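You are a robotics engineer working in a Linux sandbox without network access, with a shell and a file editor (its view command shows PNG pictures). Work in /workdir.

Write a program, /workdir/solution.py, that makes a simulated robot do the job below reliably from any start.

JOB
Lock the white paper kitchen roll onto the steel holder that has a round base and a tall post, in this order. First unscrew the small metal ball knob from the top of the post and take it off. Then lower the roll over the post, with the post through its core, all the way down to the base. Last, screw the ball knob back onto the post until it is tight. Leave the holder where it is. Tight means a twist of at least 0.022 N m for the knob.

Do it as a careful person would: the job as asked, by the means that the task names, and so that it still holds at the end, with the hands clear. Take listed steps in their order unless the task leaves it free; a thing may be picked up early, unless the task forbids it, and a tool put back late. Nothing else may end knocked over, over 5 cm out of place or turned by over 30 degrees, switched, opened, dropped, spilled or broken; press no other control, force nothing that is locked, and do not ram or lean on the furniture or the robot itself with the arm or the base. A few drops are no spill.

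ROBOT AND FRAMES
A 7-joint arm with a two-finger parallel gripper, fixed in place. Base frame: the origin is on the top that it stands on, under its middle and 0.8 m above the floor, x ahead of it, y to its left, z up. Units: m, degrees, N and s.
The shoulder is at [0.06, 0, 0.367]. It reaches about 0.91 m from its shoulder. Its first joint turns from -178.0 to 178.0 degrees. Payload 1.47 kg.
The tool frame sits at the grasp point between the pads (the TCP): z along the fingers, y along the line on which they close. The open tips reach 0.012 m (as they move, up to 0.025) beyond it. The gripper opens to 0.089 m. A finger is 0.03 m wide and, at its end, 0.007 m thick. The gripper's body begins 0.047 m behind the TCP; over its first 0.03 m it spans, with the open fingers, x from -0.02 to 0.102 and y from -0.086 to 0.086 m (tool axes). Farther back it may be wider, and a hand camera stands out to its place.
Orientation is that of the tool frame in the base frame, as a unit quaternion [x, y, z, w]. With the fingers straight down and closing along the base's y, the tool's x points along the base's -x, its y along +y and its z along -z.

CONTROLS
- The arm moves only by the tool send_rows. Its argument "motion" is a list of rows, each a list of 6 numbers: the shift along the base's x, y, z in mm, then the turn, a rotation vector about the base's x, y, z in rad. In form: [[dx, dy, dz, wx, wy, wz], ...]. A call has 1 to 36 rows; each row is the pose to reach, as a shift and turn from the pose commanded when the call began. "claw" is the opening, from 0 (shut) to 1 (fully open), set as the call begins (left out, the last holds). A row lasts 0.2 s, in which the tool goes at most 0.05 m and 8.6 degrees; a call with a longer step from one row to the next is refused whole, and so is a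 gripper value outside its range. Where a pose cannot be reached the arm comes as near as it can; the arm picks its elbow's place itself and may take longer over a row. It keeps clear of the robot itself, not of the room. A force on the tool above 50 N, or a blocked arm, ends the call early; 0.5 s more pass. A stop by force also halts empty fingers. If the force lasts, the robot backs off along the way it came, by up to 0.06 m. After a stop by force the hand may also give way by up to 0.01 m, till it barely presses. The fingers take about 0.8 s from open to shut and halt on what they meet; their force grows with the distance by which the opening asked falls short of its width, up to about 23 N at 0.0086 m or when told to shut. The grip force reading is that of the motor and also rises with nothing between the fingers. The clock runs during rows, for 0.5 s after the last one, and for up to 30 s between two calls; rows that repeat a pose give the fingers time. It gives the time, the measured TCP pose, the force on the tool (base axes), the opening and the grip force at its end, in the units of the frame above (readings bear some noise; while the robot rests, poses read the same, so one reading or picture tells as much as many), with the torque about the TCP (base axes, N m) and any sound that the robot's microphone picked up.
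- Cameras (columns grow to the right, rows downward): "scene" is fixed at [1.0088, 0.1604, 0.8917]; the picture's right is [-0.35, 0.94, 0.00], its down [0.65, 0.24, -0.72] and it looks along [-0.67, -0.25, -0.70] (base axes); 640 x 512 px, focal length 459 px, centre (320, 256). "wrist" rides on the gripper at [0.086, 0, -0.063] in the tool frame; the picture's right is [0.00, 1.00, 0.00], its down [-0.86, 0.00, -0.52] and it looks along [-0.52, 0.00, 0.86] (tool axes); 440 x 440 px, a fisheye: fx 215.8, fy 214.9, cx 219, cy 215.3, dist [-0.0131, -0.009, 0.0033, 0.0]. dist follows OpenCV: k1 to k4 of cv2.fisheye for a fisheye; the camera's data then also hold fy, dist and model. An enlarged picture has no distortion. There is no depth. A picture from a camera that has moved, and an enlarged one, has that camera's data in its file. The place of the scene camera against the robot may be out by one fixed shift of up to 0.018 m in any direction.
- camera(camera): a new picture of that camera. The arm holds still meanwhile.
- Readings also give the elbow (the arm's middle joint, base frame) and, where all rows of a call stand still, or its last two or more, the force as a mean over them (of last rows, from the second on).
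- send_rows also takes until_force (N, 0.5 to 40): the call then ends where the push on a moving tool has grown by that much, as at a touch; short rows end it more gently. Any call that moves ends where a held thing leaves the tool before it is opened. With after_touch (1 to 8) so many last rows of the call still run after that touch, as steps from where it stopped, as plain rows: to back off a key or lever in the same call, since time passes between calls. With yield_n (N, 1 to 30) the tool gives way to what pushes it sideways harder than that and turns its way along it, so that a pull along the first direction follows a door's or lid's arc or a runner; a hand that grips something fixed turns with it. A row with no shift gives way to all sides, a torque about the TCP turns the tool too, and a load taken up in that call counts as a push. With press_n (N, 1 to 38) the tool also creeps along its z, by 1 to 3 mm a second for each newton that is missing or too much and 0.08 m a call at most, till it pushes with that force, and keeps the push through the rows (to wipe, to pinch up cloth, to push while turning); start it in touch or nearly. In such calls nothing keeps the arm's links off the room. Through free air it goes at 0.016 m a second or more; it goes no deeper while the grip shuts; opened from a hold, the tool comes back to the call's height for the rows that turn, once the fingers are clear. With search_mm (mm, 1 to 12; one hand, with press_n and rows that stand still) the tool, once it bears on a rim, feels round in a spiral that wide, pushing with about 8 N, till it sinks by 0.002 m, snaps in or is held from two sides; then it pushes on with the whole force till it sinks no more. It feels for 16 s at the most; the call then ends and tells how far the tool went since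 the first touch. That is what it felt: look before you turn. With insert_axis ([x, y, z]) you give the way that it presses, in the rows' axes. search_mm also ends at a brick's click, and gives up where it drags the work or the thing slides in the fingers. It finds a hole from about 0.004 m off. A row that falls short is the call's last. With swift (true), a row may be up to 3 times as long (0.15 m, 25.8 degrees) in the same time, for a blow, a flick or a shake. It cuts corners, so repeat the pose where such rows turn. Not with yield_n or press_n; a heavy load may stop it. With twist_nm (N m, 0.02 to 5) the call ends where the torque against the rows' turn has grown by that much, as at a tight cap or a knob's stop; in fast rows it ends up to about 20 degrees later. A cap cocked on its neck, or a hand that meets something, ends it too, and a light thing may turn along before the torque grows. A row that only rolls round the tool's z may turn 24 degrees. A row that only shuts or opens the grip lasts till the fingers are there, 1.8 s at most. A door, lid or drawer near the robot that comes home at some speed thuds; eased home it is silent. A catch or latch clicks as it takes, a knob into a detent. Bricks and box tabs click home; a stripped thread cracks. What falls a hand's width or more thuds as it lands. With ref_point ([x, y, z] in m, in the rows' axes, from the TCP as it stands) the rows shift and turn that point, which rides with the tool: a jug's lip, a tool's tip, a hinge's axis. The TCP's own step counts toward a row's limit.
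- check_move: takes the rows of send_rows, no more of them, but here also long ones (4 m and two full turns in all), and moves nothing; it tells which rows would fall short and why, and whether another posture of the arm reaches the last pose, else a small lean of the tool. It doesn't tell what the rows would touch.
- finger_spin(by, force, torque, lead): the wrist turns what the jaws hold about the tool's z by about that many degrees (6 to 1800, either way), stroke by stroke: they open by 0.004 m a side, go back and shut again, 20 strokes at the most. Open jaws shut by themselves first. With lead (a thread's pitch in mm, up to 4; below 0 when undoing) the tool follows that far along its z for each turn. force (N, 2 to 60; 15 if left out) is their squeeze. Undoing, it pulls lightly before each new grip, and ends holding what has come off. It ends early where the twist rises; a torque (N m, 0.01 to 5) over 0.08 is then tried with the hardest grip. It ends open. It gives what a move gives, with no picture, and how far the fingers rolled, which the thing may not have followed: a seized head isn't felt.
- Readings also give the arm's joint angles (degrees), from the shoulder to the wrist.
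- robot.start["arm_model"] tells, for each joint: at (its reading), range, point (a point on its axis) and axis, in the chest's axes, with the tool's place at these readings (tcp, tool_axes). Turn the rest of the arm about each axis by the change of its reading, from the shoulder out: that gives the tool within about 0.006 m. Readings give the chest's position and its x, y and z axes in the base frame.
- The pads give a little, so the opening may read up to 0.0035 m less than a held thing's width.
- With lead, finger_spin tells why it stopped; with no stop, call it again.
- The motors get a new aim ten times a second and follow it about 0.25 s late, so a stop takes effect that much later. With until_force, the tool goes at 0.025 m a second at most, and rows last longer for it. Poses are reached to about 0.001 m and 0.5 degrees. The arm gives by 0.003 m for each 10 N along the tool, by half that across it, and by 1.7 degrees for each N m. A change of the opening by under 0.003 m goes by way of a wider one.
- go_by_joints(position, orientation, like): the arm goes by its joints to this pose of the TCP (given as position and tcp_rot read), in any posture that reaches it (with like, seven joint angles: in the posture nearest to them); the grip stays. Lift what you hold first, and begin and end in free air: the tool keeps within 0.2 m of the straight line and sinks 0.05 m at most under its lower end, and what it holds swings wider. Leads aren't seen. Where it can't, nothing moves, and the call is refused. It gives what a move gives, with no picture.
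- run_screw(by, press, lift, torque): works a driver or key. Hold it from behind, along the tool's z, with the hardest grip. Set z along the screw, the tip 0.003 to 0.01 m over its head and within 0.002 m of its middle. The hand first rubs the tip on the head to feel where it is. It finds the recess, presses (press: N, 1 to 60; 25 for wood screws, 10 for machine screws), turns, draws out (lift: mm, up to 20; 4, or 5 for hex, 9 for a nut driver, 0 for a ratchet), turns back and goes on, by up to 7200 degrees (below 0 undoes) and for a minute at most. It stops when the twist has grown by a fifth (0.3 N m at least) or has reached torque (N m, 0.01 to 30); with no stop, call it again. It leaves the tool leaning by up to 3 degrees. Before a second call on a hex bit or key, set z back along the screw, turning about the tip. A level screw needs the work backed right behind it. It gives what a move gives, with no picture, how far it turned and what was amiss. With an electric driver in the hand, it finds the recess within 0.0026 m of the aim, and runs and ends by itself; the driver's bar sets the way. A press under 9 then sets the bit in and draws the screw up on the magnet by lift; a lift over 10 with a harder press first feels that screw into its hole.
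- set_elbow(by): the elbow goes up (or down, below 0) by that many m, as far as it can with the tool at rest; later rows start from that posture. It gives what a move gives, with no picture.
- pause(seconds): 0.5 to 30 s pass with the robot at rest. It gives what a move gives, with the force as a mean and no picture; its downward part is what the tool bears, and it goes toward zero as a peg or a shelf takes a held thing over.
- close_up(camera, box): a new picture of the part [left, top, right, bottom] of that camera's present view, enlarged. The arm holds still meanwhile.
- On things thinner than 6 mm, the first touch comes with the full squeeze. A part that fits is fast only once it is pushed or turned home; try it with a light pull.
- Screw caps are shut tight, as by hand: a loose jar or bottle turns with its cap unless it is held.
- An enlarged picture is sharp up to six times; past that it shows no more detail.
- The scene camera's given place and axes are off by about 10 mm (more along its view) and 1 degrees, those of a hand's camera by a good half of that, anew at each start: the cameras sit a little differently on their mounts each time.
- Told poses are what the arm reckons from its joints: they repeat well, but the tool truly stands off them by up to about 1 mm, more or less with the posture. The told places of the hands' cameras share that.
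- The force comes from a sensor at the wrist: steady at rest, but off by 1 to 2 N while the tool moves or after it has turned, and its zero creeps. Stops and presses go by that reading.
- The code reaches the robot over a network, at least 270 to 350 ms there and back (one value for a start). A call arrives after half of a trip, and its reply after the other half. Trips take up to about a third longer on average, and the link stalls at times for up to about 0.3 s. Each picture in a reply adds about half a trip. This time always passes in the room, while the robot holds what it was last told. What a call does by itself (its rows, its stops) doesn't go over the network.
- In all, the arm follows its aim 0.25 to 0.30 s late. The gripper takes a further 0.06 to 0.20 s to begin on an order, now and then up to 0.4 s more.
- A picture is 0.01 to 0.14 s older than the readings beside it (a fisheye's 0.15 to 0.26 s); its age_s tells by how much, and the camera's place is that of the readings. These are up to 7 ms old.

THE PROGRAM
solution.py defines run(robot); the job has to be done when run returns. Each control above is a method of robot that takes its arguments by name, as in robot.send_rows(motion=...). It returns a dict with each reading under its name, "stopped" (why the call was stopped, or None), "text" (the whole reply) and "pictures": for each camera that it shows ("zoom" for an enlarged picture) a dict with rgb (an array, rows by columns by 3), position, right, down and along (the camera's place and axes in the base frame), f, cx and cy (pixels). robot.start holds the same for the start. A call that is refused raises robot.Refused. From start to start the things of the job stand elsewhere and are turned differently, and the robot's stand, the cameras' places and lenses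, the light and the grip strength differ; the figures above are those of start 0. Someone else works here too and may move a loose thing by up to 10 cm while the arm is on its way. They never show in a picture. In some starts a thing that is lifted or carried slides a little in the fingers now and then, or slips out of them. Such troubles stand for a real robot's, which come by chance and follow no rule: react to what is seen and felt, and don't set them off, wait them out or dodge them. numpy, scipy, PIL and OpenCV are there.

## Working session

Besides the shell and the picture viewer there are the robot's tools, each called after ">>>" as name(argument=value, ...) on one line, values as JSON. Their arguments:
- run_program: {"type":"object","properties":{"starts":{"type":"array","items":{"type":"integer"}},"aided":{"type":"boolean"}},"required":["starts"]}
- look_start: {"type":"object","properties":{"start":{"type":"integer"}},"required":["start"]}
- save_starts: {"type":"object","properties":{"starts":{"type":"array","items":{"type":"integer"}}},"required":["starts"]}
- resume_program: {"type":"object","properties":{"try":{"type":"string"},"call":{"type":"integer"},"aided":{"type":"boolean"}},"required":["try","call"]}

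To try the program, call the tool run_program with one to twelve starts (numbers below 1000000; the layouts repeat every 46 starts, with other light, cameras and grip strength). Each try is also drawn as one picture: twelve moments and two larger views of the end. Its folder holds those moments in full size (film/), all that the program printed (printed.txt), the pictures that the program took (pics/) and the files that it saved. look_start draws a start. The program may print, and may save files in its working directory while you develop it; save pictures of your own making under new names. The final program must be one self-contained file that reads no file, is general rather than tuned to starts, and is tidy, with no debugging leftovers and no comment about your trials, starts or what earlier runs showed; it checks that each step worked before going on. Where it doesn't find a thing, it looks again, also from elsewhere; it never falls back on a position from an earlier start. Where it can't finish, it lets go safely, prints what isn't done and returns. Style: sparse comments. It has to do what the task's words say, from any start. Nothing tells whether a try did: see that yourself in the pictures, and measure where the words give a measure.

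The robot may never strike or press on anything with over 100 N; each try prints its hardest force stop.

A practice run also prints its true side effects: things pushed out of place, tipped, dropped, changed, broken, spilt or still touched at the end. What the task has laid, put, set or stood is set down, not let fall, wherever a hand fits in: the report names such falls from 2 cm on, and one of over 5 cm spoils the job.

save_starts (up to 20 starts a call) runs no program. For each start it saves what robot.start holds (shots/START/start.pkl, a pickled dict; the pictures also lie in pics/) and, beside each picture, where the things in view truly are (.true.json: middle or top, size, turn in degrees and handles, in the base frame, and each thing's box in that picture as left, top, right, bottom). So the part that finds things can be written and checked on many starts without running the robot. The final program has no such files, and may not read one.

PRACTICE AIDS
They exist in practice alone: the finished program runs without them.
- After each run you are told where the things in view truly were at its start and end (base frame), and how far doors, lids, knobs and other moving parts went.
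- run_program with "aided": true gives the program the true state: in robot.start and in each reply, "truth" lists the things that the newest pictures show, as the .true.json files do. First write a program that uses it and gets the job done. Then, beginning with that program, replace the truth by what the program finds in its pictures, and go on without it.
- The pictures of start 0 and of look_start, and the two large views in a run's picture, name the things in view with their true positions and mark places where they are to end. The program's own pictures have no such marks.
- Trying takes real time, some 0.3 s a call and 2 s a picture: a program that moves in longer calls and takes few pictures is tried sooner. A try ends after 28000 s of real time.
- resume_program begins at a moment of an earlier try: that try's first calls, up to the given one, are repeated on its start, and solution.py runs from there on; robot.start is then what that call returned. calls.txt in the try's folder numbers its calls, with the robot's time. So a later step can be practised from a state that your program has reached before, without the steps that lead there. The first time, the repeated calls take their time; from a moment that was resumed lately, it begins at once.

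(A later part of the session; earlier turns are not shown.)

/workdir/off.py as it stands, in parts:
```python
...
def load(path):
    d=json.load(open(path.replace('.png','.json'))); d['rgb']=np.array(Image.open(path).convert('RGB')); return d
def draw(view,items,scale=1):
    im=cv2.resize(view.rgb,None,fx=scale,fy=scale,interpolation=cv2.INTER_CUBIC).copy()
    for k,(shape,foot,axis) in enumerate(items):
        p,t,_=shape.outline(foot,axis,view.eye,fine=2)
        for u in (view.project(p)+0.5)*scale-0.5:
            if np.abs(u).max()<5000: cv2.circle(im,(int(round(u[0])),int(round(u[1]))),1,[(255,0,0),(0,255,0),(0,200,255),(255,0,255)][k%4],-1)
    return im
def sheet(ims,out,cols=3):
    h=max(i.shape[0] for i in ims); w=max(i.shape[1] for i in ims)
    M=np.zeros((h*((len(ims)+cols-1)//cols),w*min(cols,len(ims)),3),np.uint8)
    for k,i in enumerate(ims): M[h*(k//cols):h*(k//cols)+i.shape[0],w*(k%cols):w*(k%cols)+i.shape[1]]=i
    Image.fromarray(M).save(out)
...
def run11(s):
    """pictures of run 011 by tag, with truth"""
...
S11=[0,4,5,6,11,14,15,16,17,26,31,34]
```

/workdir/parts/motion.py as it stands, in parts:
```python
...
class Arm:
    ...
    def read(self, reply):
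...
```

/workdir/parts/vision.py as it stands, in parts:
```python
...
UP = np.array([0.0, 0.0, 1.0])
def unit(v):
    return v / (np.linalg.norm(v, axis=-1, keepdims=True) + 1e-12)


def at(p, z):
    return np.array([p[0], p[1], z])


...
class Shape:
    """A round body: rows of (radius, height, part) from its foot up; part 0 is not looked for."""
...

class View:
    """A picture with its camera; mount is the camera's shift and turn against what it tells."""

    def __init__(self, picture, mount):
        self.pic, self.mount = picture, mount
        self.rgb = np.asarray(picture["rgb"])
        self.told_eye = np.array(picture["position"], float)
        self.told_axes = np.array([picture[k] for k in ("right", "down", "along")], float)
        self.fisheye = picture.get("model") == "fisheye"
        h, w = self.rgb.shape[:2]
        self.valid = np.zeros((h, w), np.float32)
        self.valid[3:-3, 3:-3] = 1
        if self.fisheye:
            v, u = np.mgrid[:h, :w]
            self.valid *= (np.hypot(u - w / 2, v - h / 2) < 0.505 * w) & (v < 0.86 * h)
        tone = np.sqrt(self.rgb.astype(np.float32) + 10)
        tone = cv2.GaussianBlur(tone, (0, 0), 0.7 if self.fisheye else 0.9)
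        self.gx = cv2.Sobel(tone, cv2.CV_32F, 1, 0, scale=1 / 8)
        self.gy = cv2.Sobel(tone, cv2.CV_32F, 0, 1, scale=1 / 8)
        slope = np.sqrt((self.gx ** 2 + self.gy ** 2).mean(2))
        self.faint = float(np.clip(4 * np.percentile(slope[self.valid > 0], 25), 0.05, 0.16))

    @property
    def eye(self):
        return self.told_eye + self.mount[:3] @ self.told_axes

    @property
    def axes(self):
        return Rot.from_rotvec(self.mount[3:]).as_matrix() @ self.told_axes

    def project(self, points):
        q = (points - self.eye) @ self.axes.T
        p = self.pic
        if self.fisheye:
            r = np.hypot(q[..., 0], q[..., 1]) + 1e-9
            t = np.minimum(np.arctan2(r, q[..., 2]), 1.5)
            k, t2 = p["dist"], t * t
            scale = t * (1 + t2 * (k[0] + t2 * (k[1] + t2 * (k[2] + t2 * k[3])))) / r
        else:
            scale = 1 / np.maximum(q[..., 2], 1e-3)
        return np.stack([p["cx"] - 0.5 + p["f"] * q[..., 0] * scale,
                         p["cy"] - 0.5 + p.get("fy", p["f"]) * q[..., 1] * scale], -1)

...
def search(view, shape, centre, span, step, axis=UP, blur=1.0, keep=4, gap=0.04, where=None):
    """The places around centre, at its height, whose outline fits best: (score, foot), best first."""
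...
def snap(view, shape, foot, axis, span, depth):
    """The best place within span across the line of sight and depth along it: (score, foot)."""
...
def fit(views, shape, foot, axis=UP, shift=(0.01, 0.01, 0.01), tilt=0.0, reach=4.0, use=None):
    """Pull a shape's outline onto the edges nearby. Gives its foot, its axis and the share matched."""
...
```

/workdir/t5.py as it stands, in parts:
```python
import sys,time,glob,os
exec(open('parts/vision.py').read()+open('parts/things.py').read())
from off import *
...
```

View /workdir/pics/a.png

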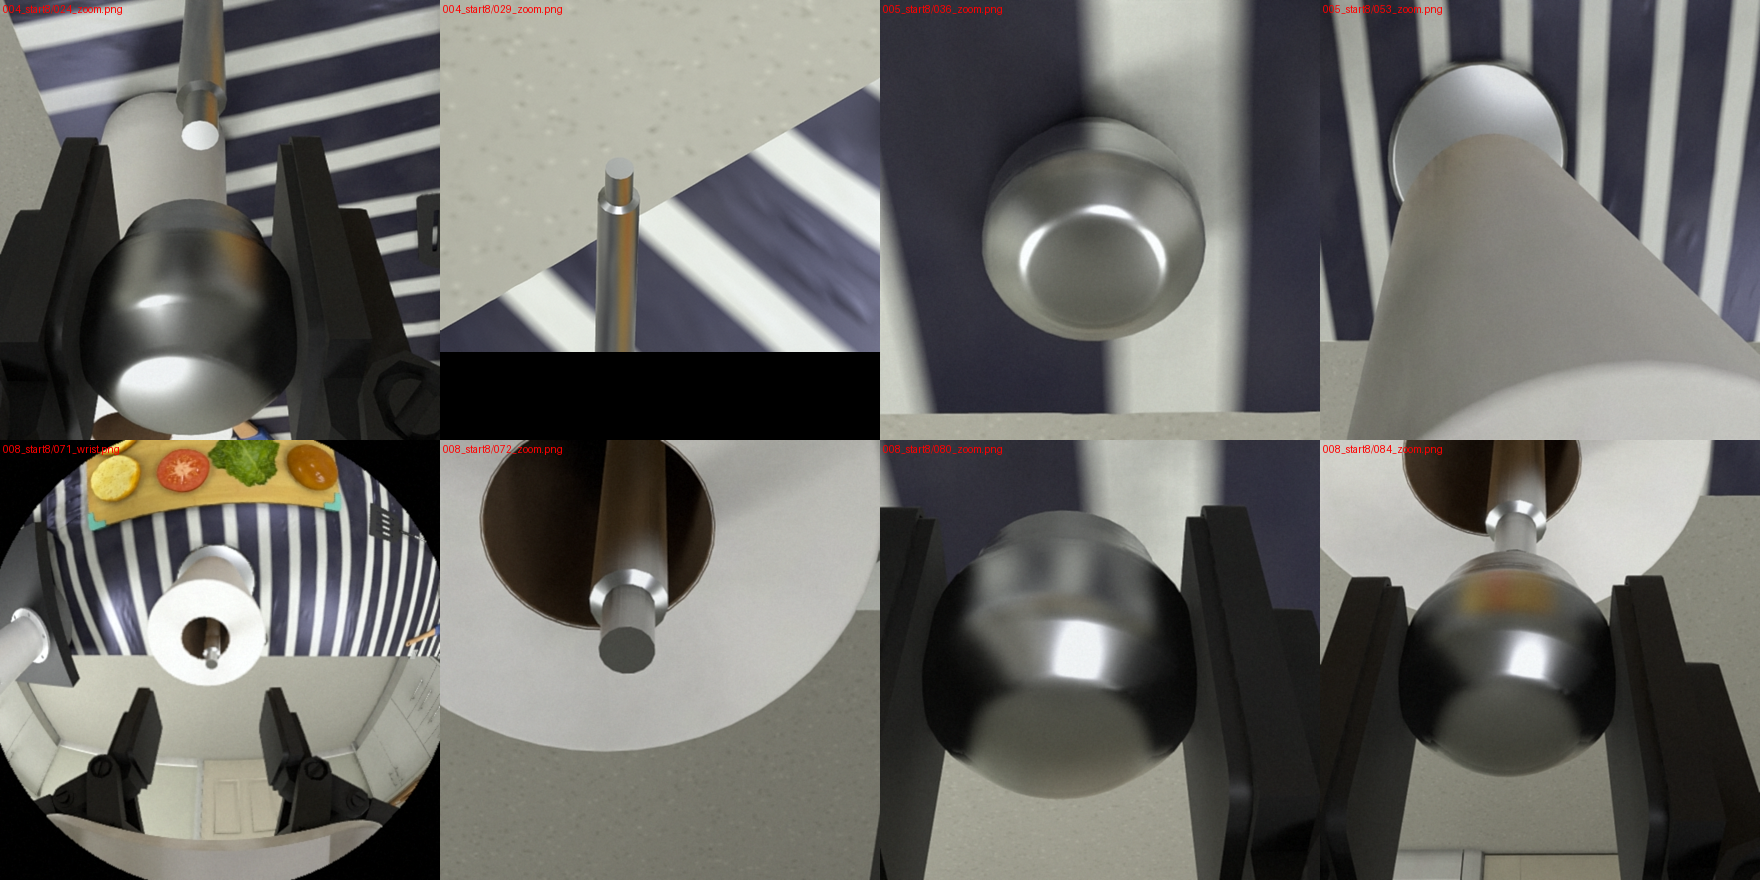

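```bash
cd /workdir; python3 - <<'E'
s=open('parts/vision.py').read()
a=s.index('class View:'); b=s.index('    def project(')
new='''class View:
    """A picture with its camera. tool is the hand's orientation, for a camera that rides on it."""

    def __init__(self, picture, tool=Rot.identity(), mount=np.zeros(6)):
        self.pic, self.tool = picture, tool
        self.rgb = np.asarray(picture["rgb"])
        self.fisheye = picture.get("model") == "fisheye"
        self.aim(mount)
        h, w = self.rgb.shape[:2]
        self.valid = np.zeros((h, w), np.float32)
        self.valid[3:-3, 3:-3] = 1
        if self.fisheye:
            v, u = np.mgrid[:h, :w]
            self.valid *= (np.hypot(u - w / 2, v - h / 2) < 0.505 * w) & (v < 0.8 * h)
        tone = np.sqrt(self.rgb.astype(np.float32) + 10)
        tone = cv2.GaussianBlur(tone, (0, 0), 0.7 if self.fisheye else 0.9)
        self.gx = cv2.Sobel(tone, cv2.CV_32F, 1, 0, scale=1 / 8)
        self.gy = cv2.Sobel(tone, cv2.CV_32F, 0, 1, scale=1 / 8)
        slope = np.sqrt((self.gx ** 2 + self.gy ** 2).mean(2))
        self.faint = float(np.clip(4 * np.percentile(slope[self.valid > 0], 25), 0.05, 0.16))

    def aim(self, mount):
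        """mount: the camera's shift and turn, in tool axes, against what it tells."""
        self.eye = self.pic["position"] + self.tool.apply(mount[:3])
        told = np.array([self.pic[k] for k in ("right", "down", "along")], float)
        self.axes = Rot.from_rotvec(self.tool.apply(mount[3:])).apply(told)

'''
s=s[:a]+new+s[b:]
s+='''

def slide(view, shape, foot, z):
    """Move a foot along the line of sight through the shape's middle to height z."""
    sight = foot + 0.5 * (shape.z[0] + shape.z[-1]) * UP - view.eye
    return foot + sight * (z - foot[2]) / sight[2]


def solve_mount(sightings, guess):
    """The hand camera's mount and the post's place from (view, seen point, true height, doubt in range)."""
    def misses(x):
        out = [x[:3] / 0.006, x[3:6] / 0.012]
        for view, seen, z, doubt in sightings:
            ray = Rot.from_rotvec(view.tool.apply(x[3:6])).apply(seen - view.eye)
            miss = view.eye + view.tool.apply(x[:3]) + ray - at(x[6:], z)
            deep = miss @ unit(ray)
            out += [(miss - deep * unit(ray)) / (0.002 * np.linalg.norm(ray)), [deep / doubt]]
        return np.concatenate(out)

    best = least_squares(misses, np.r_[np.zeros(6), guess[:2]], loss="soft_l1", x_scale=0.001)
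    return best.x[:6], at(best.x[6:], 0), float(np.abs(best.fun[6:]).max())
'''
open('parts/vision.py','w').write(s)
E
cat > parts/things.py <<'E'
BALL = [(0.0121, 0.0), (0.0121, 0.003), (0.0160, 0.010), (0.0160, 0.018), (0.0102, 0.025)]
KNOB = Shape([(r, z, 1) for r, z in BALL])
BASE = Shape([(0.072, 0.0, 0), (0.069, 0.012, 0)], marks=[(0.069, 0.0121, 1)])
STUD = Shape([(0.006, 0.250, 1), (0.006, 0.262, 1), (0.004, 0.264, 1), (0.004, 0.275, 1)],
             marks=[(0.004, 0.2751, 2)])
HOLDER = Shape([(0.072, 0.0, 1), (0.071, 0.011, 1), (0.006, 0.014, 2), (0.006, 0.262, 0)]
               + [(r, z + 0.263, 3) for r, z in BALL], grain=32)
ROLL = Shape([(0.0495, 0.0, 1), (0.0495, 0.225, 2)], marks=[(0.020, 0.225, 3)], grain=32)
E
cat >> off.py <<'E'
def toolof(pic):
    from scipy.spatial.transform import Rotation as Rot
    A=np.array([pic[k] for k in('right','down','along')]).T
    B=np.array([[0,1,0],[-0.8552,0,-0.5182],[-0.5182,0,0.8552]]).T
    return Rot.from_matrix(A@B.T)
E
cat > t6.py <<'E'
import sys,time,glob,os
exec(open('parts/vision.py').read()+open('parts/things.py').read())
from off import *
out={}
for s in S11:
    if s==26: continue
    G=run11(s); sight=[]
    for tag,p,tr,g in G:
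        if tag!='cal': continue
        H=at(tr['stand'][0],0); pic=load(g[0]); R=toolof(pic); v=View(pic,R)
        sc,f=snap(v,HOLDER,H,UP,0.012,0.015); f,a,_=fit([v],HOLDER,f,tilt=1)
        z=View(load(g[1]),R); s1,k=snap(z,KNOB,f+0.263*a,UP,0.005,0.012); k=fit([z],KNOB,k,reach=3)[0]
        sight.append((z,k+0.0125*UP,0.263+0.0125,0.0012))
        z=View(load(g[2]),R); s2,k=snap(z,BASE,f,UP,0.008,0.02); k=fit([z],BASE,k,reach=2.5,shift=(.02,)*3)[0]
        sight.append((z,k+0.012*UP,0.012,0.005))
    m,P,worst=solve_mount(sight,H)
    line=f'{s:2d} {np.round(m[:3]*1000,1)} {np.round(np.degrees(m[3:]),2)} P {np.round((P-H)[:2]*1000,1)} worst {worst:.1f} |'
    for tag,p,tr,g in G:
        pic=load(g[0]); R=toolof(pic); v=View(pic,R,m)
        if tag in('roll high','roll hover','lifted','over') and 'roll' in tr and (s,tag) not in ((6,'over'),(14,'over')):
            C=tr['roll'][0]-0.1125*UP
            sc,f=snap(v,ROLL,C,UP,0.012,0.012); f,a,sh=fit([v],ROLL,f,tilt=3)
            line+=f' {tag} {sc:.2f} {np.round((f+0.1125*a-tr["roll"][0])*1000,1)} {np.degrees(np.arccos(a[2])):.1f}'
    print(line); out[s]=(m,P)
pickle.dump(out,open('mounts.pkl','wb'))
E
python3 t6.py
```

```text
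 0 [-2.2  5.1 -2.1] [-0.08  0.33 -0.06] P [ 0.1 -0.3] worst 1.2 | roll high 0.79 [-0.4 -1.1 -3.2] 0.5 roll hover 0.72 [-0.2 -0.2 -2.5] 0.5 lifted 0.57 [ -1.5  -9.1 -10.6] 0.6 over 0.41 [  4.6   9.1 -10.4] 0.2
 4 [-8.5  6.1  3.6] [-0.42 -0.36 -0.11] P [-0.1  0.1] worst 0.9 | roll high 0.81 [-1.   0.1 -3.2] 0.6 roll hover 0.71 [-0.6  0.  -2.9] 0.7 lifted 0.45 [ -0.4  -7.2 -12.3] 1.4 over 0.41 [  2.    7.9 -11.7] 0.7
 5 [-0.5  3.5  6.2] [ 0.18  0.01 -0.06] P [ 0.2 -0.4] worst 0.8 | roll high 0.75 [ 0.3  0.1 -2.3] 0.5 roll hover 0.71 [ 0.5 -0.  -1.6] 0.4 lifted 0.44 [-0.4 -9.6 -6.9] 1.3 over 0.39 [ 2.5 10.2 -8.8] 1.5
 6 [ 4.1 -3.9 -6.5] [0.29 0.32 0.06] P [-0.2 -0.8] worst 1.0 | roll high 0.78 [-0.8 -1.1 -4.2] 0.8 roll hover 0.72 [-0.5 -0.8 -3.3] 0.7 lifted 0.46 [ -7.2  -6.9 -15. ] 1.1
11 [-0.3  1.7  1.1] [ 0.09 -0.15 -0.03] P [ 0.2 -0.6] worst 1.5 | roll high 0.74 [ 0.7 -1.2 -2.3] 0.5 roll hover 0.77 [ 0.3 -0.8 -1.8] 0.5 lifted 0.52 [-1.3 -8.9 -7.9] 0.3 over 0.44 [ 0.3  9.1 -9.8] 1.1
14 [ 0.5  5.2 -5.2] [-0.5   0.27 -0.09] P [0.8 0.3] worst 1.7 | roll high 0.77 [-1.3 -0.2 -2.5] 0.7 roll hover 0.76 [-0.9 -0.3 -3.2] 0.7 lifted 0.50 [  8.3  -0.6 -12.7] 0.9
15 [ 6.1 -3.1 -2.7] [0.15 0.45 0.06] P [-0.1 -0.1] worst 0.9 | roll high 0.74 [ 0.4 -1.5 -1.5] 0.5 roll hover 0.73 [ 0.2 -0.5  0.1] 0.3 lifted 0.44 [-5.8 -5.4 -3.1] 0.5 over 0.45 [  2.1  11.4 -12.4] 0.1
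16 [-1.4  0.7 -2.9] [ 0.42  0.24 -0.03] P [0.2 0.5] worst 1.3 | roll high 0.82 [ 0.3 -0.  -3.4] 0.4 roll hover 0.75 [ 0.2 -0.  -3.1] 0.5 lifted 0.51 [ 10.7   1.7 -12.5] 0.2 over 0.44 [ 13.1   0.9 -14.2] 1.0
17 [-8.7 -2.4  7.7] [-0.23  0.66  0.02] P [ 0.1 -0.3] worst 1.0 | roll high 0.78 [-1.2  0.5 -3.9] 1.6 roll hover 0.76 [-0.1  0.5 -2.6] 0.7 lifted 0.43 [-0.9 -3.  -7. ] 1.4 over 0.46 [-0.4  2.9 -3.5] 0.4
31 [ 5.3  1.3 -0.4] [-0.22 -0.13 -0.01] P [ 0.3 -0.2] worst 1.3 | roll high 0.79 [ 0.5 -0.3 -2.2] 0.3 roll hover 0.76 [ 0.6 -0.7 -1.9] 0.3 lifted 0.45 [  0.5 -10.  -12.5] 2.0 over 0.35 [-1.1  8.5 -9.9] 0.8
34 [-4.4  4.8 -3.3] [ 0.13  0.3  -0.08] P [-0.4  0.3] worst 1.0 | roll high 0.80 [ 1.1  1.8 -1.8] 1.4 roll hover 0.70 [ 0.5  1.3 -2.5] 1.0 lifted 0.46 [ -9.5   0.1 -14.2] 1.0 over 0.36 [ -8.1   0.4 -10.8] 1.3
```

```bash
cd /workdir; cat > t7.py <<'E'
import sys,time,glob,os
exec(open('parts/vision.py').read()+open('parts/things.py').read())
from off import *
M=pickle.load(open('mounts.pkl','rb')); ims=[]
for s in (0,16):
    m=M[s][0]
    for tag,p,tr,g in run11(s):
        pic=load(g[0]); R=toolof(pic); v=View(pic,R,m)
        if tag in('lifted',):
            C=tr['roll'][0]-0.1125*UP
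            sc,f=snap(v,ROLL,C,UP,0.012,0.012); f2,a,sh=fit([v],ROLL,f,tilt=3); print(f-C,f2-C)
            ims.append(draw(v,[(ROLL,f2,a),(ROLL,C,UP)],2)[100:760])
sheet(ims,'pics/a.png')
E
python3 t7.py
```

```text
[-0.0020156  -0.01150596 -0.01129097] [-0.00152611 -0.00795249 -0.01059377]
[ 0.01181328  0.00116231 -0.01132504] [ 0.01081693  0.00196839 -0.01250434]
```

View /workdir/pics/a.png

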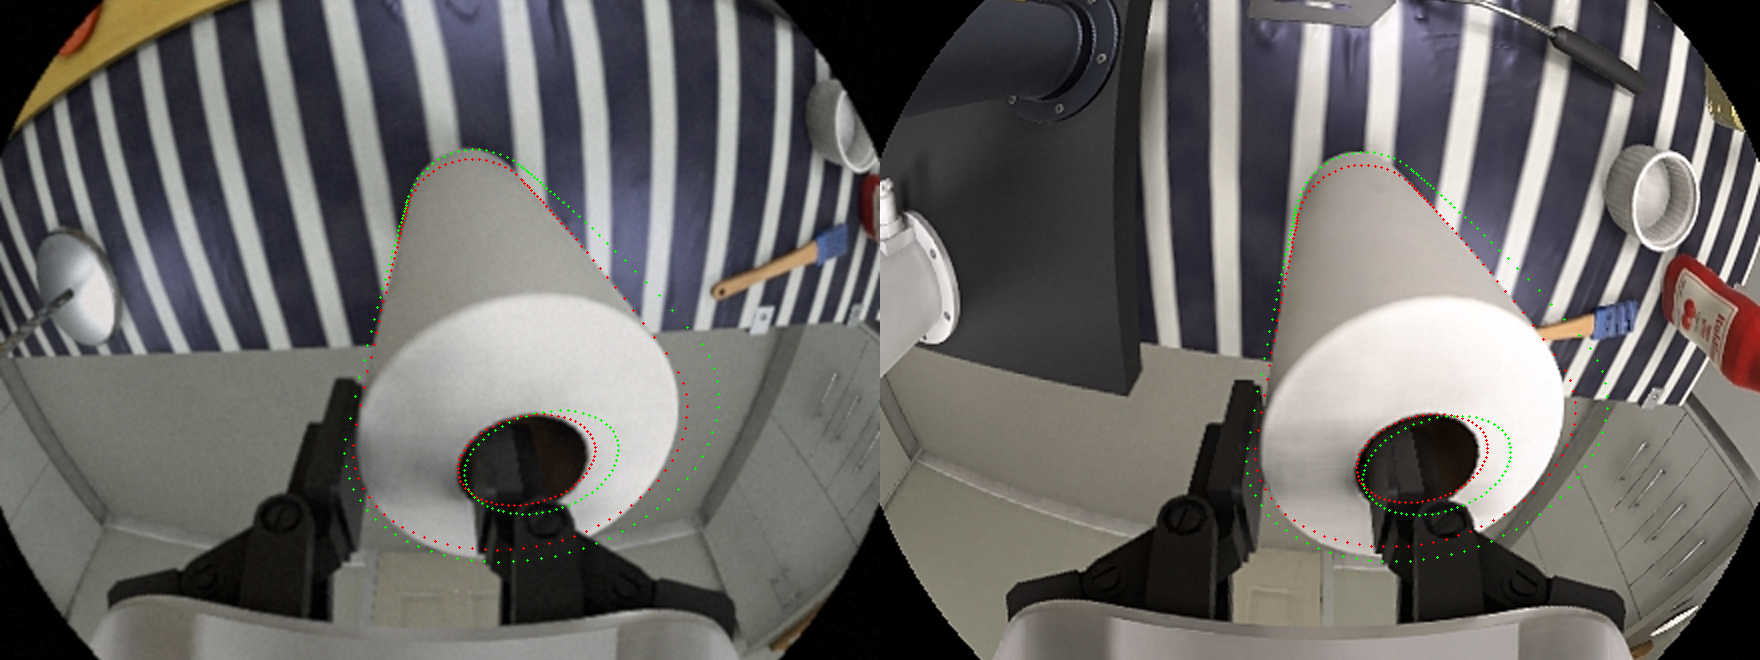

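```bash
cd /workdir; sed -i 's/^ROLL = .*/ROLL = Shape([(0.0488, 0.0, 1), (0.0488, 0.225, 2)], marks=[(0.0197, 0.225, 3)], grain=32)\nROLL_FOOT = Shape([(0.0488, 0.0, 1), (0.0488, 0.05, 0)], grain=64)/' parts/things.py
cat > t7.py <<'E'
import sys,time,glob,os
exec(open('parts/vision.py').read()+open('parts/things.py').read())
from off import *
M=pickle.load(open('mounts.pkl','rb')); ims=[]
ROLL_FOOT = Shape([(0.0488, 0.0, 1), (0.0488, 0.05, 0), (0.0488, 0.06, 0)], grain=64)
for s in M:
    m=M[s][0]
    for tag,p,tr,g in run11(s):
        pic=load(g[0]); R=toolof(pic); v=View(pic,R,m)
        if tag in('over','lifted') and (s,tag) not in ((6,'over'),(14,'over')):
            C=tr['roll'][0]
            top=p+R.apply([0,0.032,0.004]); foot=top+0.225*R.apply(UP)
            if tag=='over': v=View(load(g[1]),R,m)
            sc,f=snap(v,ROLL_FOOT,foot,-R.apply(UP),0.015,0.008); a=unit(top-f); f2,a,sh=fit([v],ROLL_FOOT,f,a,shift=(.01,.01,.005),reach=3); a=unit(top-f2)
            print(s,tag,round(sc,2),round(sh,2),'off',np.round(R.inv().apply(f2-foot)*1000,1),'mid err',np.round(R.inv().apply(f2+0.1125*a-C)*1000,1),'true mid',np.round(R.inv().apply(C-p)*1000,1),tr['roll'][1])
            if tag=='over': ims.append(cv2.resize(draw(v,[(ROLL_FOOT,f2,a)]),(400,400)))
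sheet(ims,'pics/a.png',cols=5)
E
python3 t7.py
```

```text
0 lifted 0.65 0.59 off [ 0.4  0.1 14.1] mid err [-0.5  0.3 13.5] true mid [  0.7  31.7 117.1] 1
0 over 0.55 0.5 off [2.3 1.8 9.8] mid err [0.2 0.1 9.3] true mid [  1.   32.8 117. ] 0
4 lifted 0.73 0.62 off [-5.3 -0.7 14. ] mid err [-2.7 -1.1 13.3] true mid [-1.000e-01  3.270e+01  1.172e+02] 0
4 over 0.55 0.44 off [ 0.7  3.2 12.6] mid err [ 0.7  1.4 12. ] true mid [ -0.4  32.2 117.2] 0
5 lifted 0.63 0.6 off [ -3.3 -13.3  14.7] mid err [-1.4 -4.2 15.3] true mid [ -0.4  29.2 116.2] 2
5 over 0.47 0.46 off [ 0.4 -4.2 11.4] mid err [ 0.2  0.2 12. ] true mid [1.000e-01 2.960e+01 1.159e+02] 2
6 lifted 0.67 0.6 off [-2.2 -5.   3.6] mid err [-1.2 -3.2  3.3] true mid [1.000e-01 3.260e+01 1.169e+02] 1
11 lifted 0.67 0.63 off [-1.9 -3.9 14.4] mid err [-1.  -0.9 13.4] true mid [  0.   30.9 117.4] 1
11 over 0.53 0.43 off [-10.4  -4.4   3.4] mid err [-4.4 -0.6  2.8] true mid [ -0.9  30.3 117.2] 1
14 lifted 0.72 0.6 off [-6.8 -1.1 14.2] mid err [-3.  -0.6 13.5] true mid [ -0.6  32.  117.2] 0
15 lifted 0.6 0.64 off [-2.1 -6.  13.9] mid err [-2.2 -3.5 13.6] true mid [  1.1  32.3 116.9] 1
15 over 0.52 0.36 off [-12.3   0.1 -17.2] mid err [ -4.5  -0.9 -26.9] true mid [ -1.1  32.9 126.3] 0
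16 lifted 0.73 0.73 off [-3.9 -7.3 13.9] mid err [-1.1 -3.9 13. ] true mid [ -1.   32.  117.4] 0
16 over 0.51 0.35 off [-10.8  -0.3   1.8] mid err [-5.4 -0.3  0.1] true mid [-1.000e-01  3.220e+01  1.184e+02] 0
17 lifted 0.72 0.81 off [-2.6 -3.4 15. ] mid err [-1.3 -0.7 15.1] true mid [-1.000e-01  3.090e+01  1.164e+02] 1
17 over 0.53 0.52 off [-3.7 -2.   6.3] mid err [-1.5  0.1  6. ] true mid [ -0.4  30.9 116.9] 1
31 lifted 0.65 0.6 off [-5.1 -6.9 14.6] mid err [-3.1 -0.8 15.6] true mid [  0.4  29.1 115.7] 2
31 over 0.49 0.32 off [-1.2 -5.4 16.1] mid err [-0.9 -3.  10.9] true mid [  0.2  32.1 121.7] 0
34 lifted 0.69 0.61 off [-5.7 -3.2 13.5] mid err [-3.  -2.1 13.5] true mid [  0.   32.4 116.6] 0
34 over 0.45 0.42 off [-9.  -0.  12.9] mid err [-4.3 -0.5 12.9] true mid [ -0.5  32.5 116.6] 0
```

View /workdir/pics/a.png

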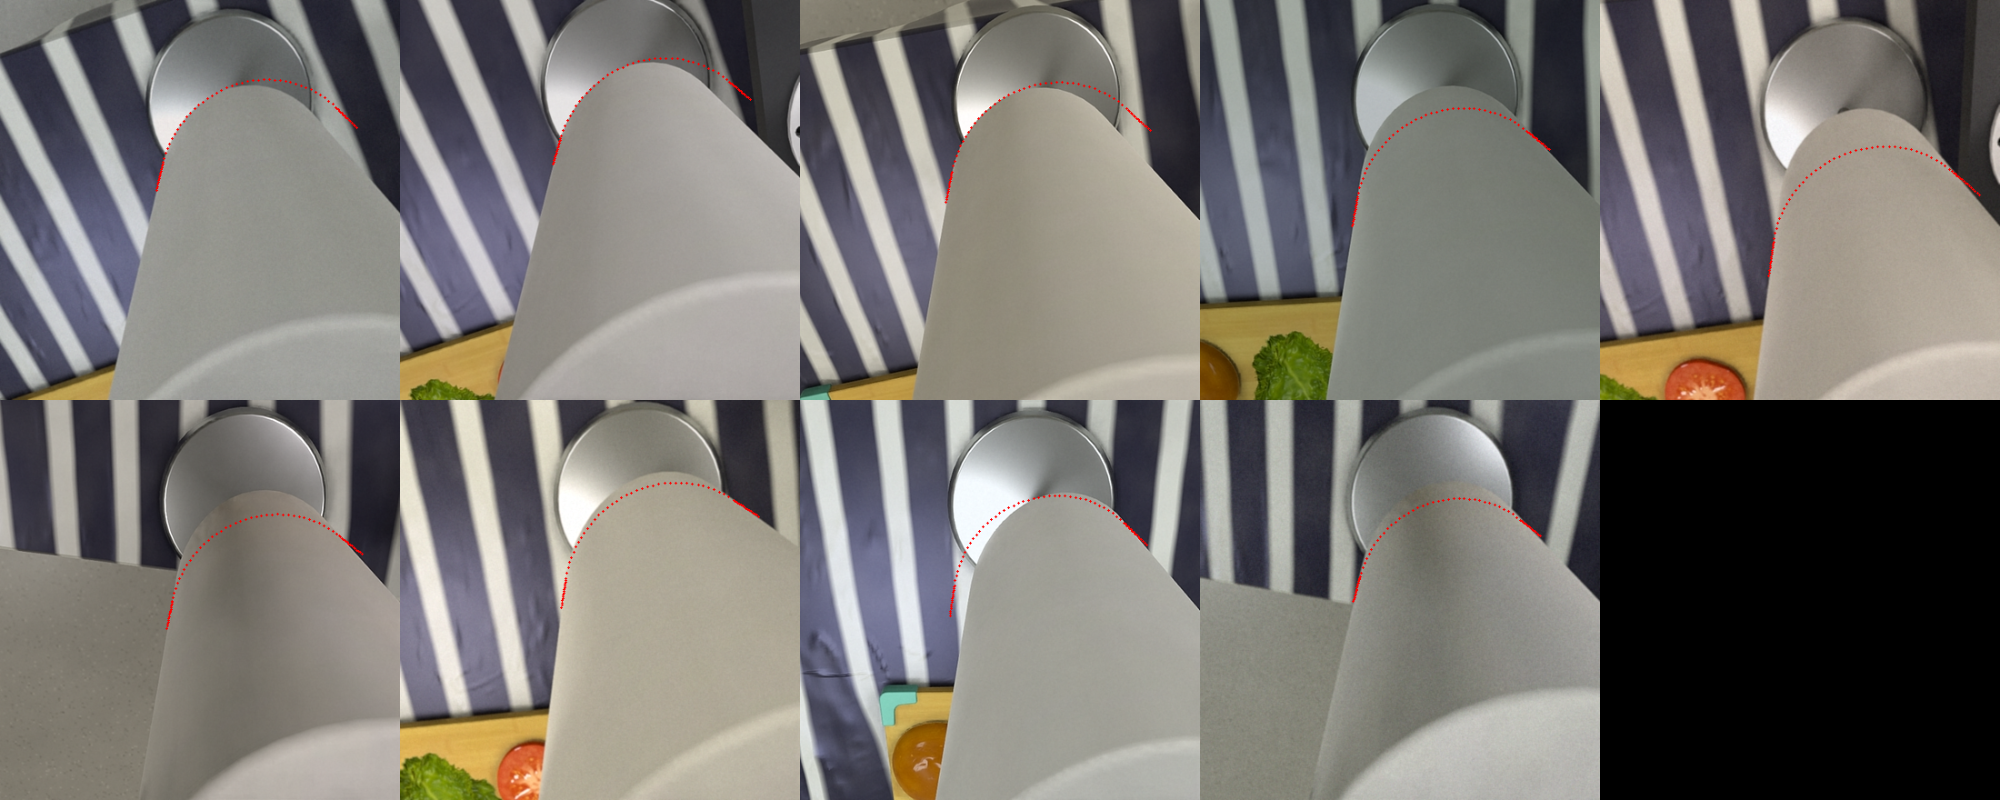

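```bash
cd /workdir; python3 - <<'E'
s=open('parts/vision.py').read()
s=s.replace('''    def project(self, points):''','''    def squeezed(self, middle, way, factor):
        """This view of a soft thing that is pressed flat by factor, along way and toward middle."""
        flat = np.eye(3) + (factor - 1) * np.outer(way, way)
        view = copy(self)
        view.eye, view.axes = middle + np.linalg.solve(flat, self.eye - middle), self.axes @ flat
        return view

    def project(self, points):''')
s="from copy import copy\n\n"+s
open('parts/vision.py','w').write(s)
E
cat > t7.py <<'E'
import sys,time,glob,os
exec(open('parts/vision.py').read()+open('parts/things.py').read())
from off import *
M=pickle.load(open('mounts.pkl','rb')); ims=[]
HELD = Shape([(0.0488, 0.0, 1), (0.0488, 0.01, 2), (0.0488, 0.225, 0)], marks=[(0.0488, 0.2251, 3),(0.0197, 0.2251, 4)], grain=48)
for s in M:
    m=M[s][0]; ops=[float(re.search(r'op ([0-9.]+)',l).group(1)) for l in open(f'runs/011_start{s}/printed.txt') if ' t None ' in l]
    for (tag,p,tr,g),op in zip(run11(s),ops):
        pic=load(g[0]); R=toolof(pic); v0=View(pic,R,m)
        if tag in('over','lifted','up') and op>0.02:
            C=tr['roll'][0]; t=time.time()
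            top=p+R.apply([0,0.032,0.004]); foot=top+0.225*R.apply(UP); res=[]
            for k in np.arange(0.78,0.96,0.02):
                v=v0.squeezed(p,R.apply([0,1,0]),k)
                f,a,sh=fit([v],HELD,foot,-R.apply(UP),shift=(.005,)*3,tilt=2,reach=12); res.append((sh,k,f,a,v))
            sh,k,f2,a,v=max(res,key=lambda r:r[0])
            print(s,tag,f'{time.time()-t:.1f}s',round(sh,2),round(k,2),op,round(op/k,4),'off',np.round(R.inv().apply(f2-foot)*1000,1),'mid err',np.round(R.inv().apply(f2+0.1125*a-C)*1000,1),np.round(np.degrees(np.arccos(a[2])),1),tr['roll'][1])
            if tag=='over': ims.append(draw(v,[(HELD,f2,a)],2)[200:760,300:800])
sheet(ims,'pics/a.png',cols=5)
E
python3 t7.py
```

```text
0 lifted 0.2s 0.7 0.88 0.0304 0.0345 off [ 1.2 -1.6  3.1] mid err [-0.8 -1.2  2.5] 1.0 1
0 up 0.2s 0.67 0.88 0.03 0.0341 off [ 0.6 -1.6  3.3] mid err [-1.9 -1.3  2.2] 0.8 1
0 over 0.2s 0.67 0.88 0.03 0.0341 off [ 0.7 -0.9  3.2] mid err [-1.6 -1.6  2.8] 0.7 0
4 lifted 0.2s 0.78 0.82 0.0303 0.037 off [ 3.5 -0.5  0.8] mid err [ 2.8 -1.1  0.1] 0.6 0
4 up 0.2s 0.76 0.82 0.0303 0.037 off [2.6 0.2 0.9] mid err [ 2.3 -0.6  0.3] 0.5 0
4 over 0.2s 0.73 0.82 0.0303 0.037 off [2.4 0.1 0.7] mid err [ 2.1 -0.1  0. ] 0.4 0
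5 lifted 0.2s 0.73 0.86 0.0296 0.0344 off [-0.3 -7.8  0. ] mid err [ 0.  -1.4  0.4] 1.9 2
5 up 0.1s 0.7 0.86 0.0296 0.0344 off [-0.1 -7.2  0.6] mid err [-0.2 -1.7  1. ] 1.8 1
5 over 0.2s 0.68 0.82 0.0296 0.0361 off [ 0.6 -7.1 -2.6] mid err [ 1.4 -1.7 -2. ] 1.9 2
6 lifted 0.2s 0.71 0.82 0.0315 0.0384 off [3.  0.7 0.1] mid err [ 2.9 -0.6 -0.3] 0.5 1
11 lifted 0.1s 0.74 0.88 0.0316 0.0359 off [-0.8 -5.9  2.9] mid err [-1.2 -1.9  2. ] 1.1 1
11 up 0.1s 0.71 0.88 0.0312 0.0355 off [-1.6 -5.6  2.7] mid err [-2.2 -1.3  2.1] 1.2 1
11 over 0.2s 0.66 0.86 0.0312 0.0363 off [-0.8 -5.9  0.9] mid err [ 0.6 -1.7  0.3] 1.3 1
14 lifted 0.2s 0.75 0.82 0.0316 0.0385 off [ 5.1 -0.8 -0.3] mid err [ 4.4 -0.4 -1. ] 0.8 0
14 up 0.1s 0.79 0.82 0.0312 0.038 off [3.6 0.3 0.1] mid err [ 3.1 -0.1 -0.4] 0.5 0
15 lifted 0.2s 0.73 0.86 0.0311 0.0362 off [ 1.5 -0.9  0.5] mid err [-0.8 -0.9  0.1] 1.0 1
15 up 0.2s 0.72 0.86 0.0311 0.0362 off [ 1.1 -0.4  0.8] mid err [-1.2 -0.7 -0.7] 0.7 0
15 over 0.2s 0.58 0.82 0.0292 0.0356 off [ 0.3 -0.8  6.1] mid err [ 2.5 -2.7 -3.8] 0.8 0
16 lifted 0.1s 0.73 0.84 0.0307 0.0365 off [-0.2 -0.9  3. ] mid err [ 0.2 -0.7  2.1] 0.4 0
16 up 0.1s 0.73 0.84 0.0305 0.0363 off [-0.3 -1.5  3.1] mid err [-0.2 -1.2  2. ] 0.4 0
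16 over 0.1s 0.71 0.84 0.0305 0.0363 off [-0.5 -1.5  3.2] mid err [-0.9 -1.2  1.4] 0.4 0
17 lifted 0.1s 0.71 0.82 0.03 0.0366 off [ 5.2 -6.  -1.4] mid err [ 4.1 -1.9 -1.3] 1.4 1
17 up 0.1s 0.68 0.8 0.0297 0.0371 off [11.1 -4.4 -1.9] mid err [ 8.4 -0.7 -2.3] 2.0 1
17 over 0.1s 0.66 0.84 0.0297 0.0354 off [ 4.9 -5.3 -0.6] mid err [ 4.2 -1.6 -0.9] 1.6 1
31 lifted 0.1s 0.73 0.8 0.0299 0.0374 off [ 7.9 -6.3 -3.9] mid err [ 6.  0. -3.] 2.1 2
31 up 0.1s 0.68 0.84 0.0299 0.0356 off [ 1.8 -4.3 -0.7] mid err [1.5 0.5 0.4] 1.3 1
31 over 0.2s 0.68 0.8 0.0293 0.0366 off [ 7.6 -0.8  2.2] mid err [ 6.1 -0.9 -2.9] 0.8 0
34 lifted 0.2s 0.71 0.82 0.0315 0.0384 off [ 2.1 -0.   0.3] mid err [ 1.9 -0.6  0.2] 0.3 0
34 up 0.1s 0.66 0.82 0.0312 0.038 off [ 2.5 -1.2 -0.1] mid err [ 1.9 -0.6  0.4] 0.2 0
34 over 0.1s 0.68 0.8 0.0312 0.039 off [ 5.2  0.6 -0.8] mid err [ 4.2  0.  -0.8] 0.9 0
```

View /workdir/pics/a.png

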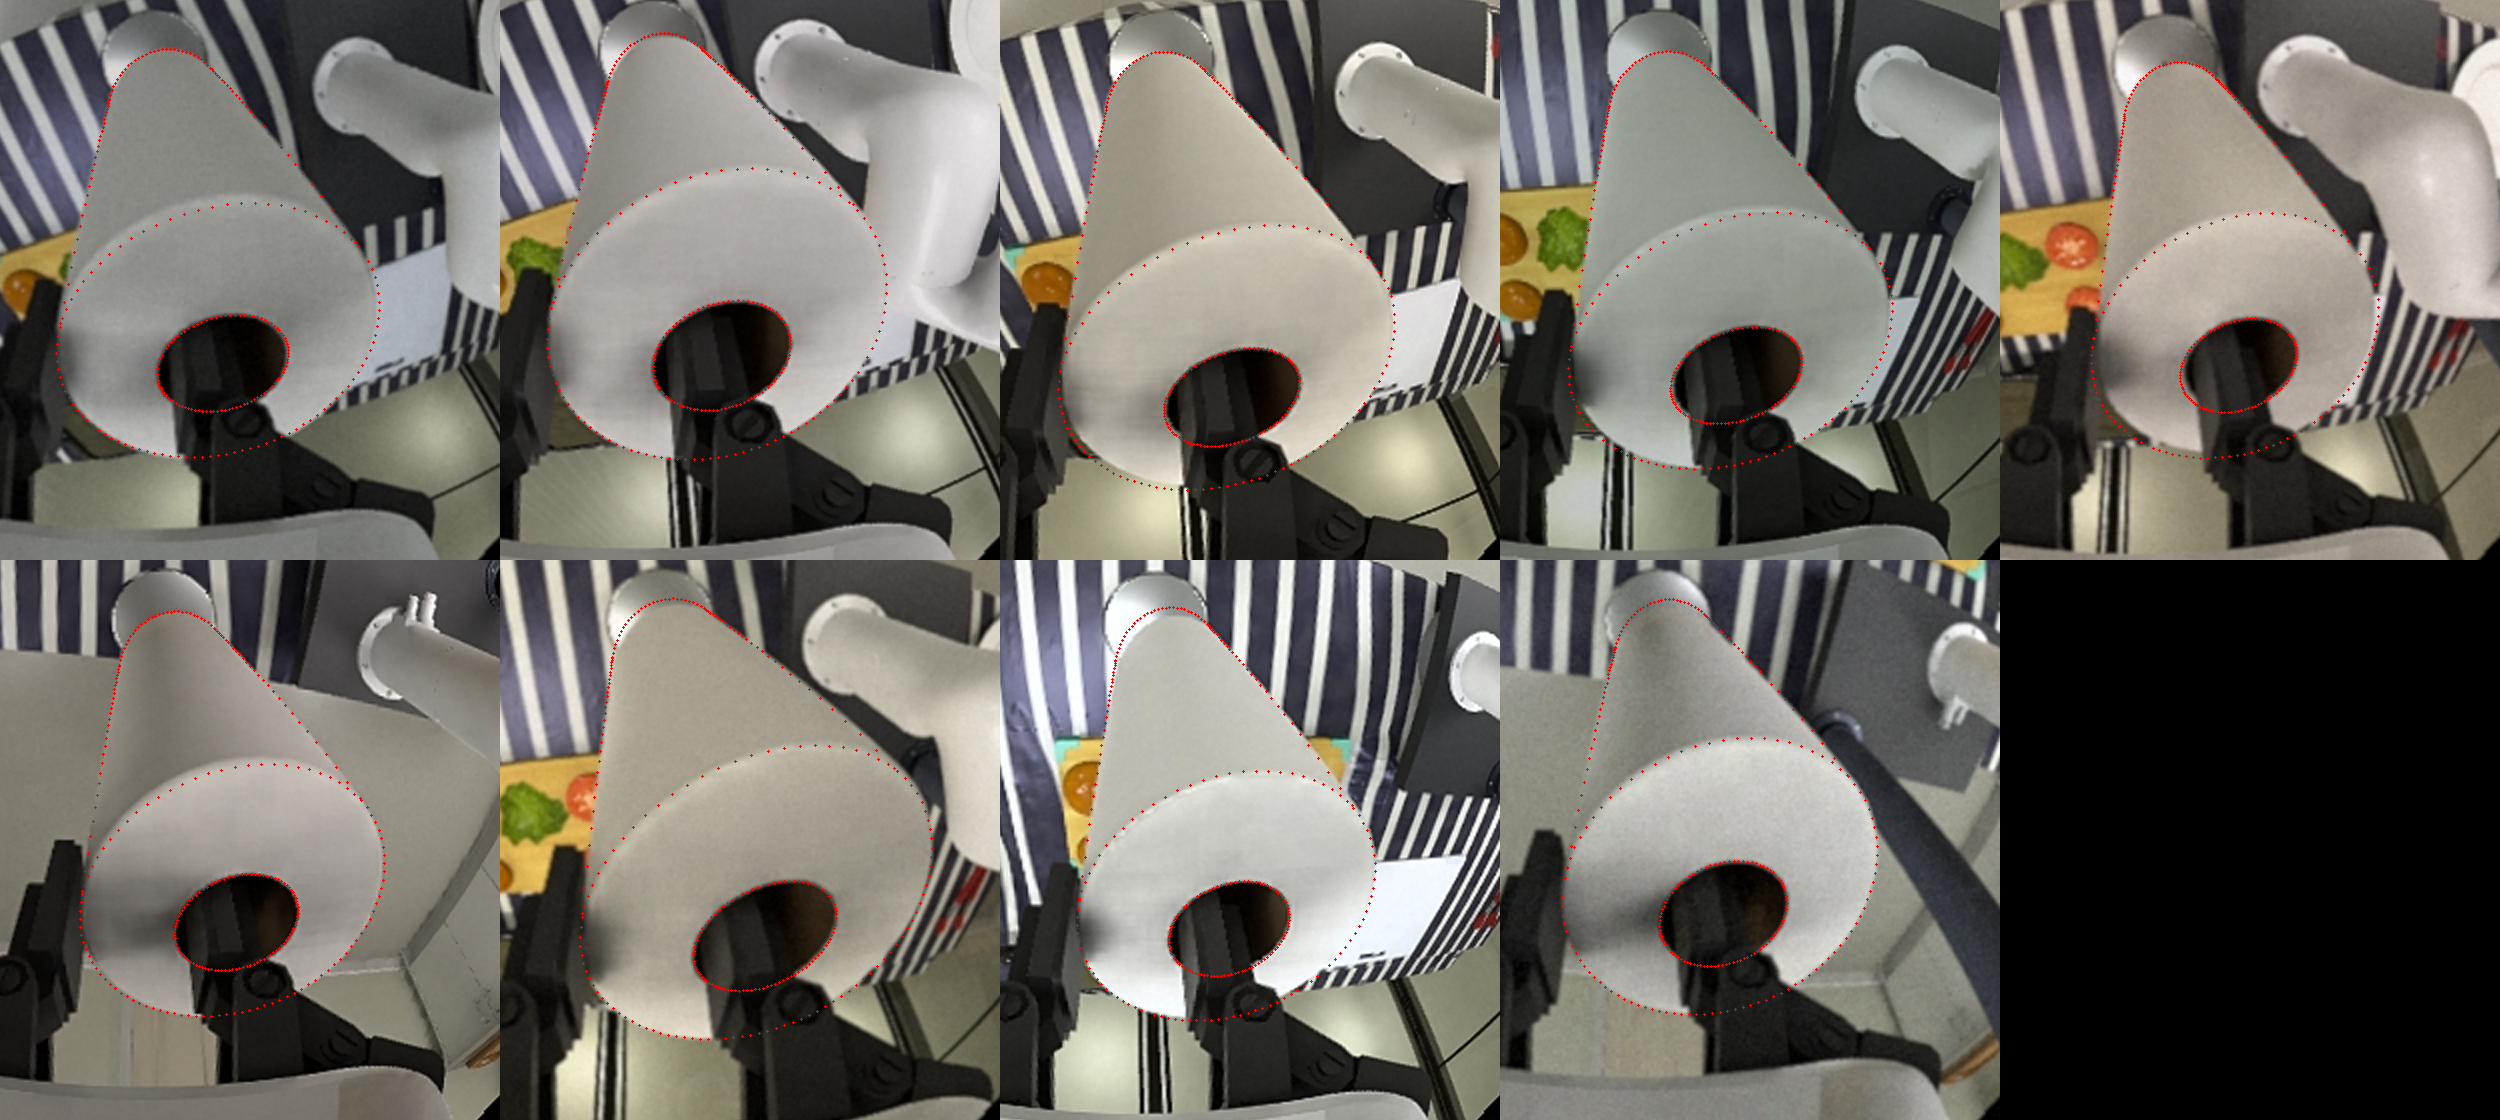

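```bash
cd /workdir; cat > t8.py <<'E'
import sys,time,glob,os
exec(open('parts/vision.py').read()+open('parts/things.py').read())
from off import *
M=pickle.load(open('mounts.pkl','rb')); ims=[]
HELD = Shape([(0.0488, 0.0, 1), (0.0488, 0.01, 2), (0.0488, 0.225, 0)], marks=[(0.0488, 0.2251, 3),(0.0197, 0.2251, 4)], grain=48)
def sq(self,middle,R,k,b):
    flat=R.as_matrix()@np.diag([b,k,1])@R.as_matrix().T
    view=copy(self); view.eye,view.axes=middle+np.linalg.solve(flat,self.eye-middle),self.axes@flat; return view
D=[]
for s in M:
    m=M[s][0]; ops=[float(re.search(r'op ([0-9.]+)',l).group(1)) for l in open(f'runs/011_start{s}/printed.txt') if ' t None ' in l]
    for (tag,p,tr,g),op in zip(run11(s),ops):
        pic=load(g[0]); R=toolof(pic); v0=View(pic,R,m)
        if tag in('over','lifted') and op>0.02: D.append((s,tag,p,R,v0,tr['roll'][0],op))
for b in (1,1.03,1.06,1.09,1.12):
  for k in (0.82,0.85,0.88,0.91):
    E=[];S=[]
    for s,tag,p,R,v0,C,op in D:
        top=p+R.apply([0,0.032,0.004]); foot=top+0.225*R.apply(UP)
        f,a,sh=fit([sq(v0,p,R,k,b)],HELD,foot,-R.apply(UP),shift=(.005,)*3,tilt=2,reach=14); E.append(R.inv().apply(f+0.1125*a-C)*1000); S.append(sh)
    print(b,k,round(np.mean(S),3),np.round(np.mean(E,0),1),np.round(np.std(E,0),1))
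E
python3 t8.py
```

```text
1 0.82 0.675 [ 2.5 -1.  -1.2] [1.4 0.7 1.2]
1 0.85 0.67 [ 0.6 -1.1  0.7] [1.1 0.7 1.3]
1 0.88 0.638 [-0.6 -1.1  2.4] [1.4 0.6 2. ]
1 0.91 0.575 [-2.1 -1.   4.2] [1.6 0.6 2.7]
1.03 0.82 0.645 [ 1.5 -1.1 -1. ] [1.4 0.7 1.2]
1.03 0.85 0.685 [-0.1 -1.2  1.1] [1.2 0.7 1.2]
1.03 0.88 0.664 [-1.6 -1.2  2.7] [1.4 0.6 2.2]
1.03 0.91 0.627 [-3.  -1.1  4.5] [1.7 0.6 2.7]
1.06 0.82 0.577 [ 0.7 -1.2 -0.9] [1.4 0.9 1.3]
1.06 0.85 0.673 [-1.1 -1.2  1.3] [1.2 0.7 1.2]
1.06 0.88 0.677 [-2.4 -1.3  3.1] [1.3 0.7 2. ]
1.06 0.91 0.665 [-3.9 -1.2  4.9] [1.6 0.6 2.8]
1.09 0.82 0.516 [-0.3 -1.5 -0.7] [1.3 0.8 1.2]
1.09 0.85 0.601 [-1.9 -1.4  1.3] [1.2 0.7 1.4]
1.09 0.88 0.675 [-3.3 -1.4  3.3] [1.3 0.7 2.1]
1.09 0.91 0.678 [-4.6 -1.4  5.3] [1.6 0.6 2.8]
1.12 0.82 0.468 [-1.3 -1.7 -0.6] [1.1 0.8 1.3]
1.12 0.85 0.545 [-2.7 -1.5  1.1] [1.2 0.7 2.3]
1.12 0.88 0.62 [-4.  -1.4  3.3] [1.4 0.7 2.3]
1.12 0.91 0.681 [-5.3 -1.5  5.3] [1.9 0.6 3.5]
```

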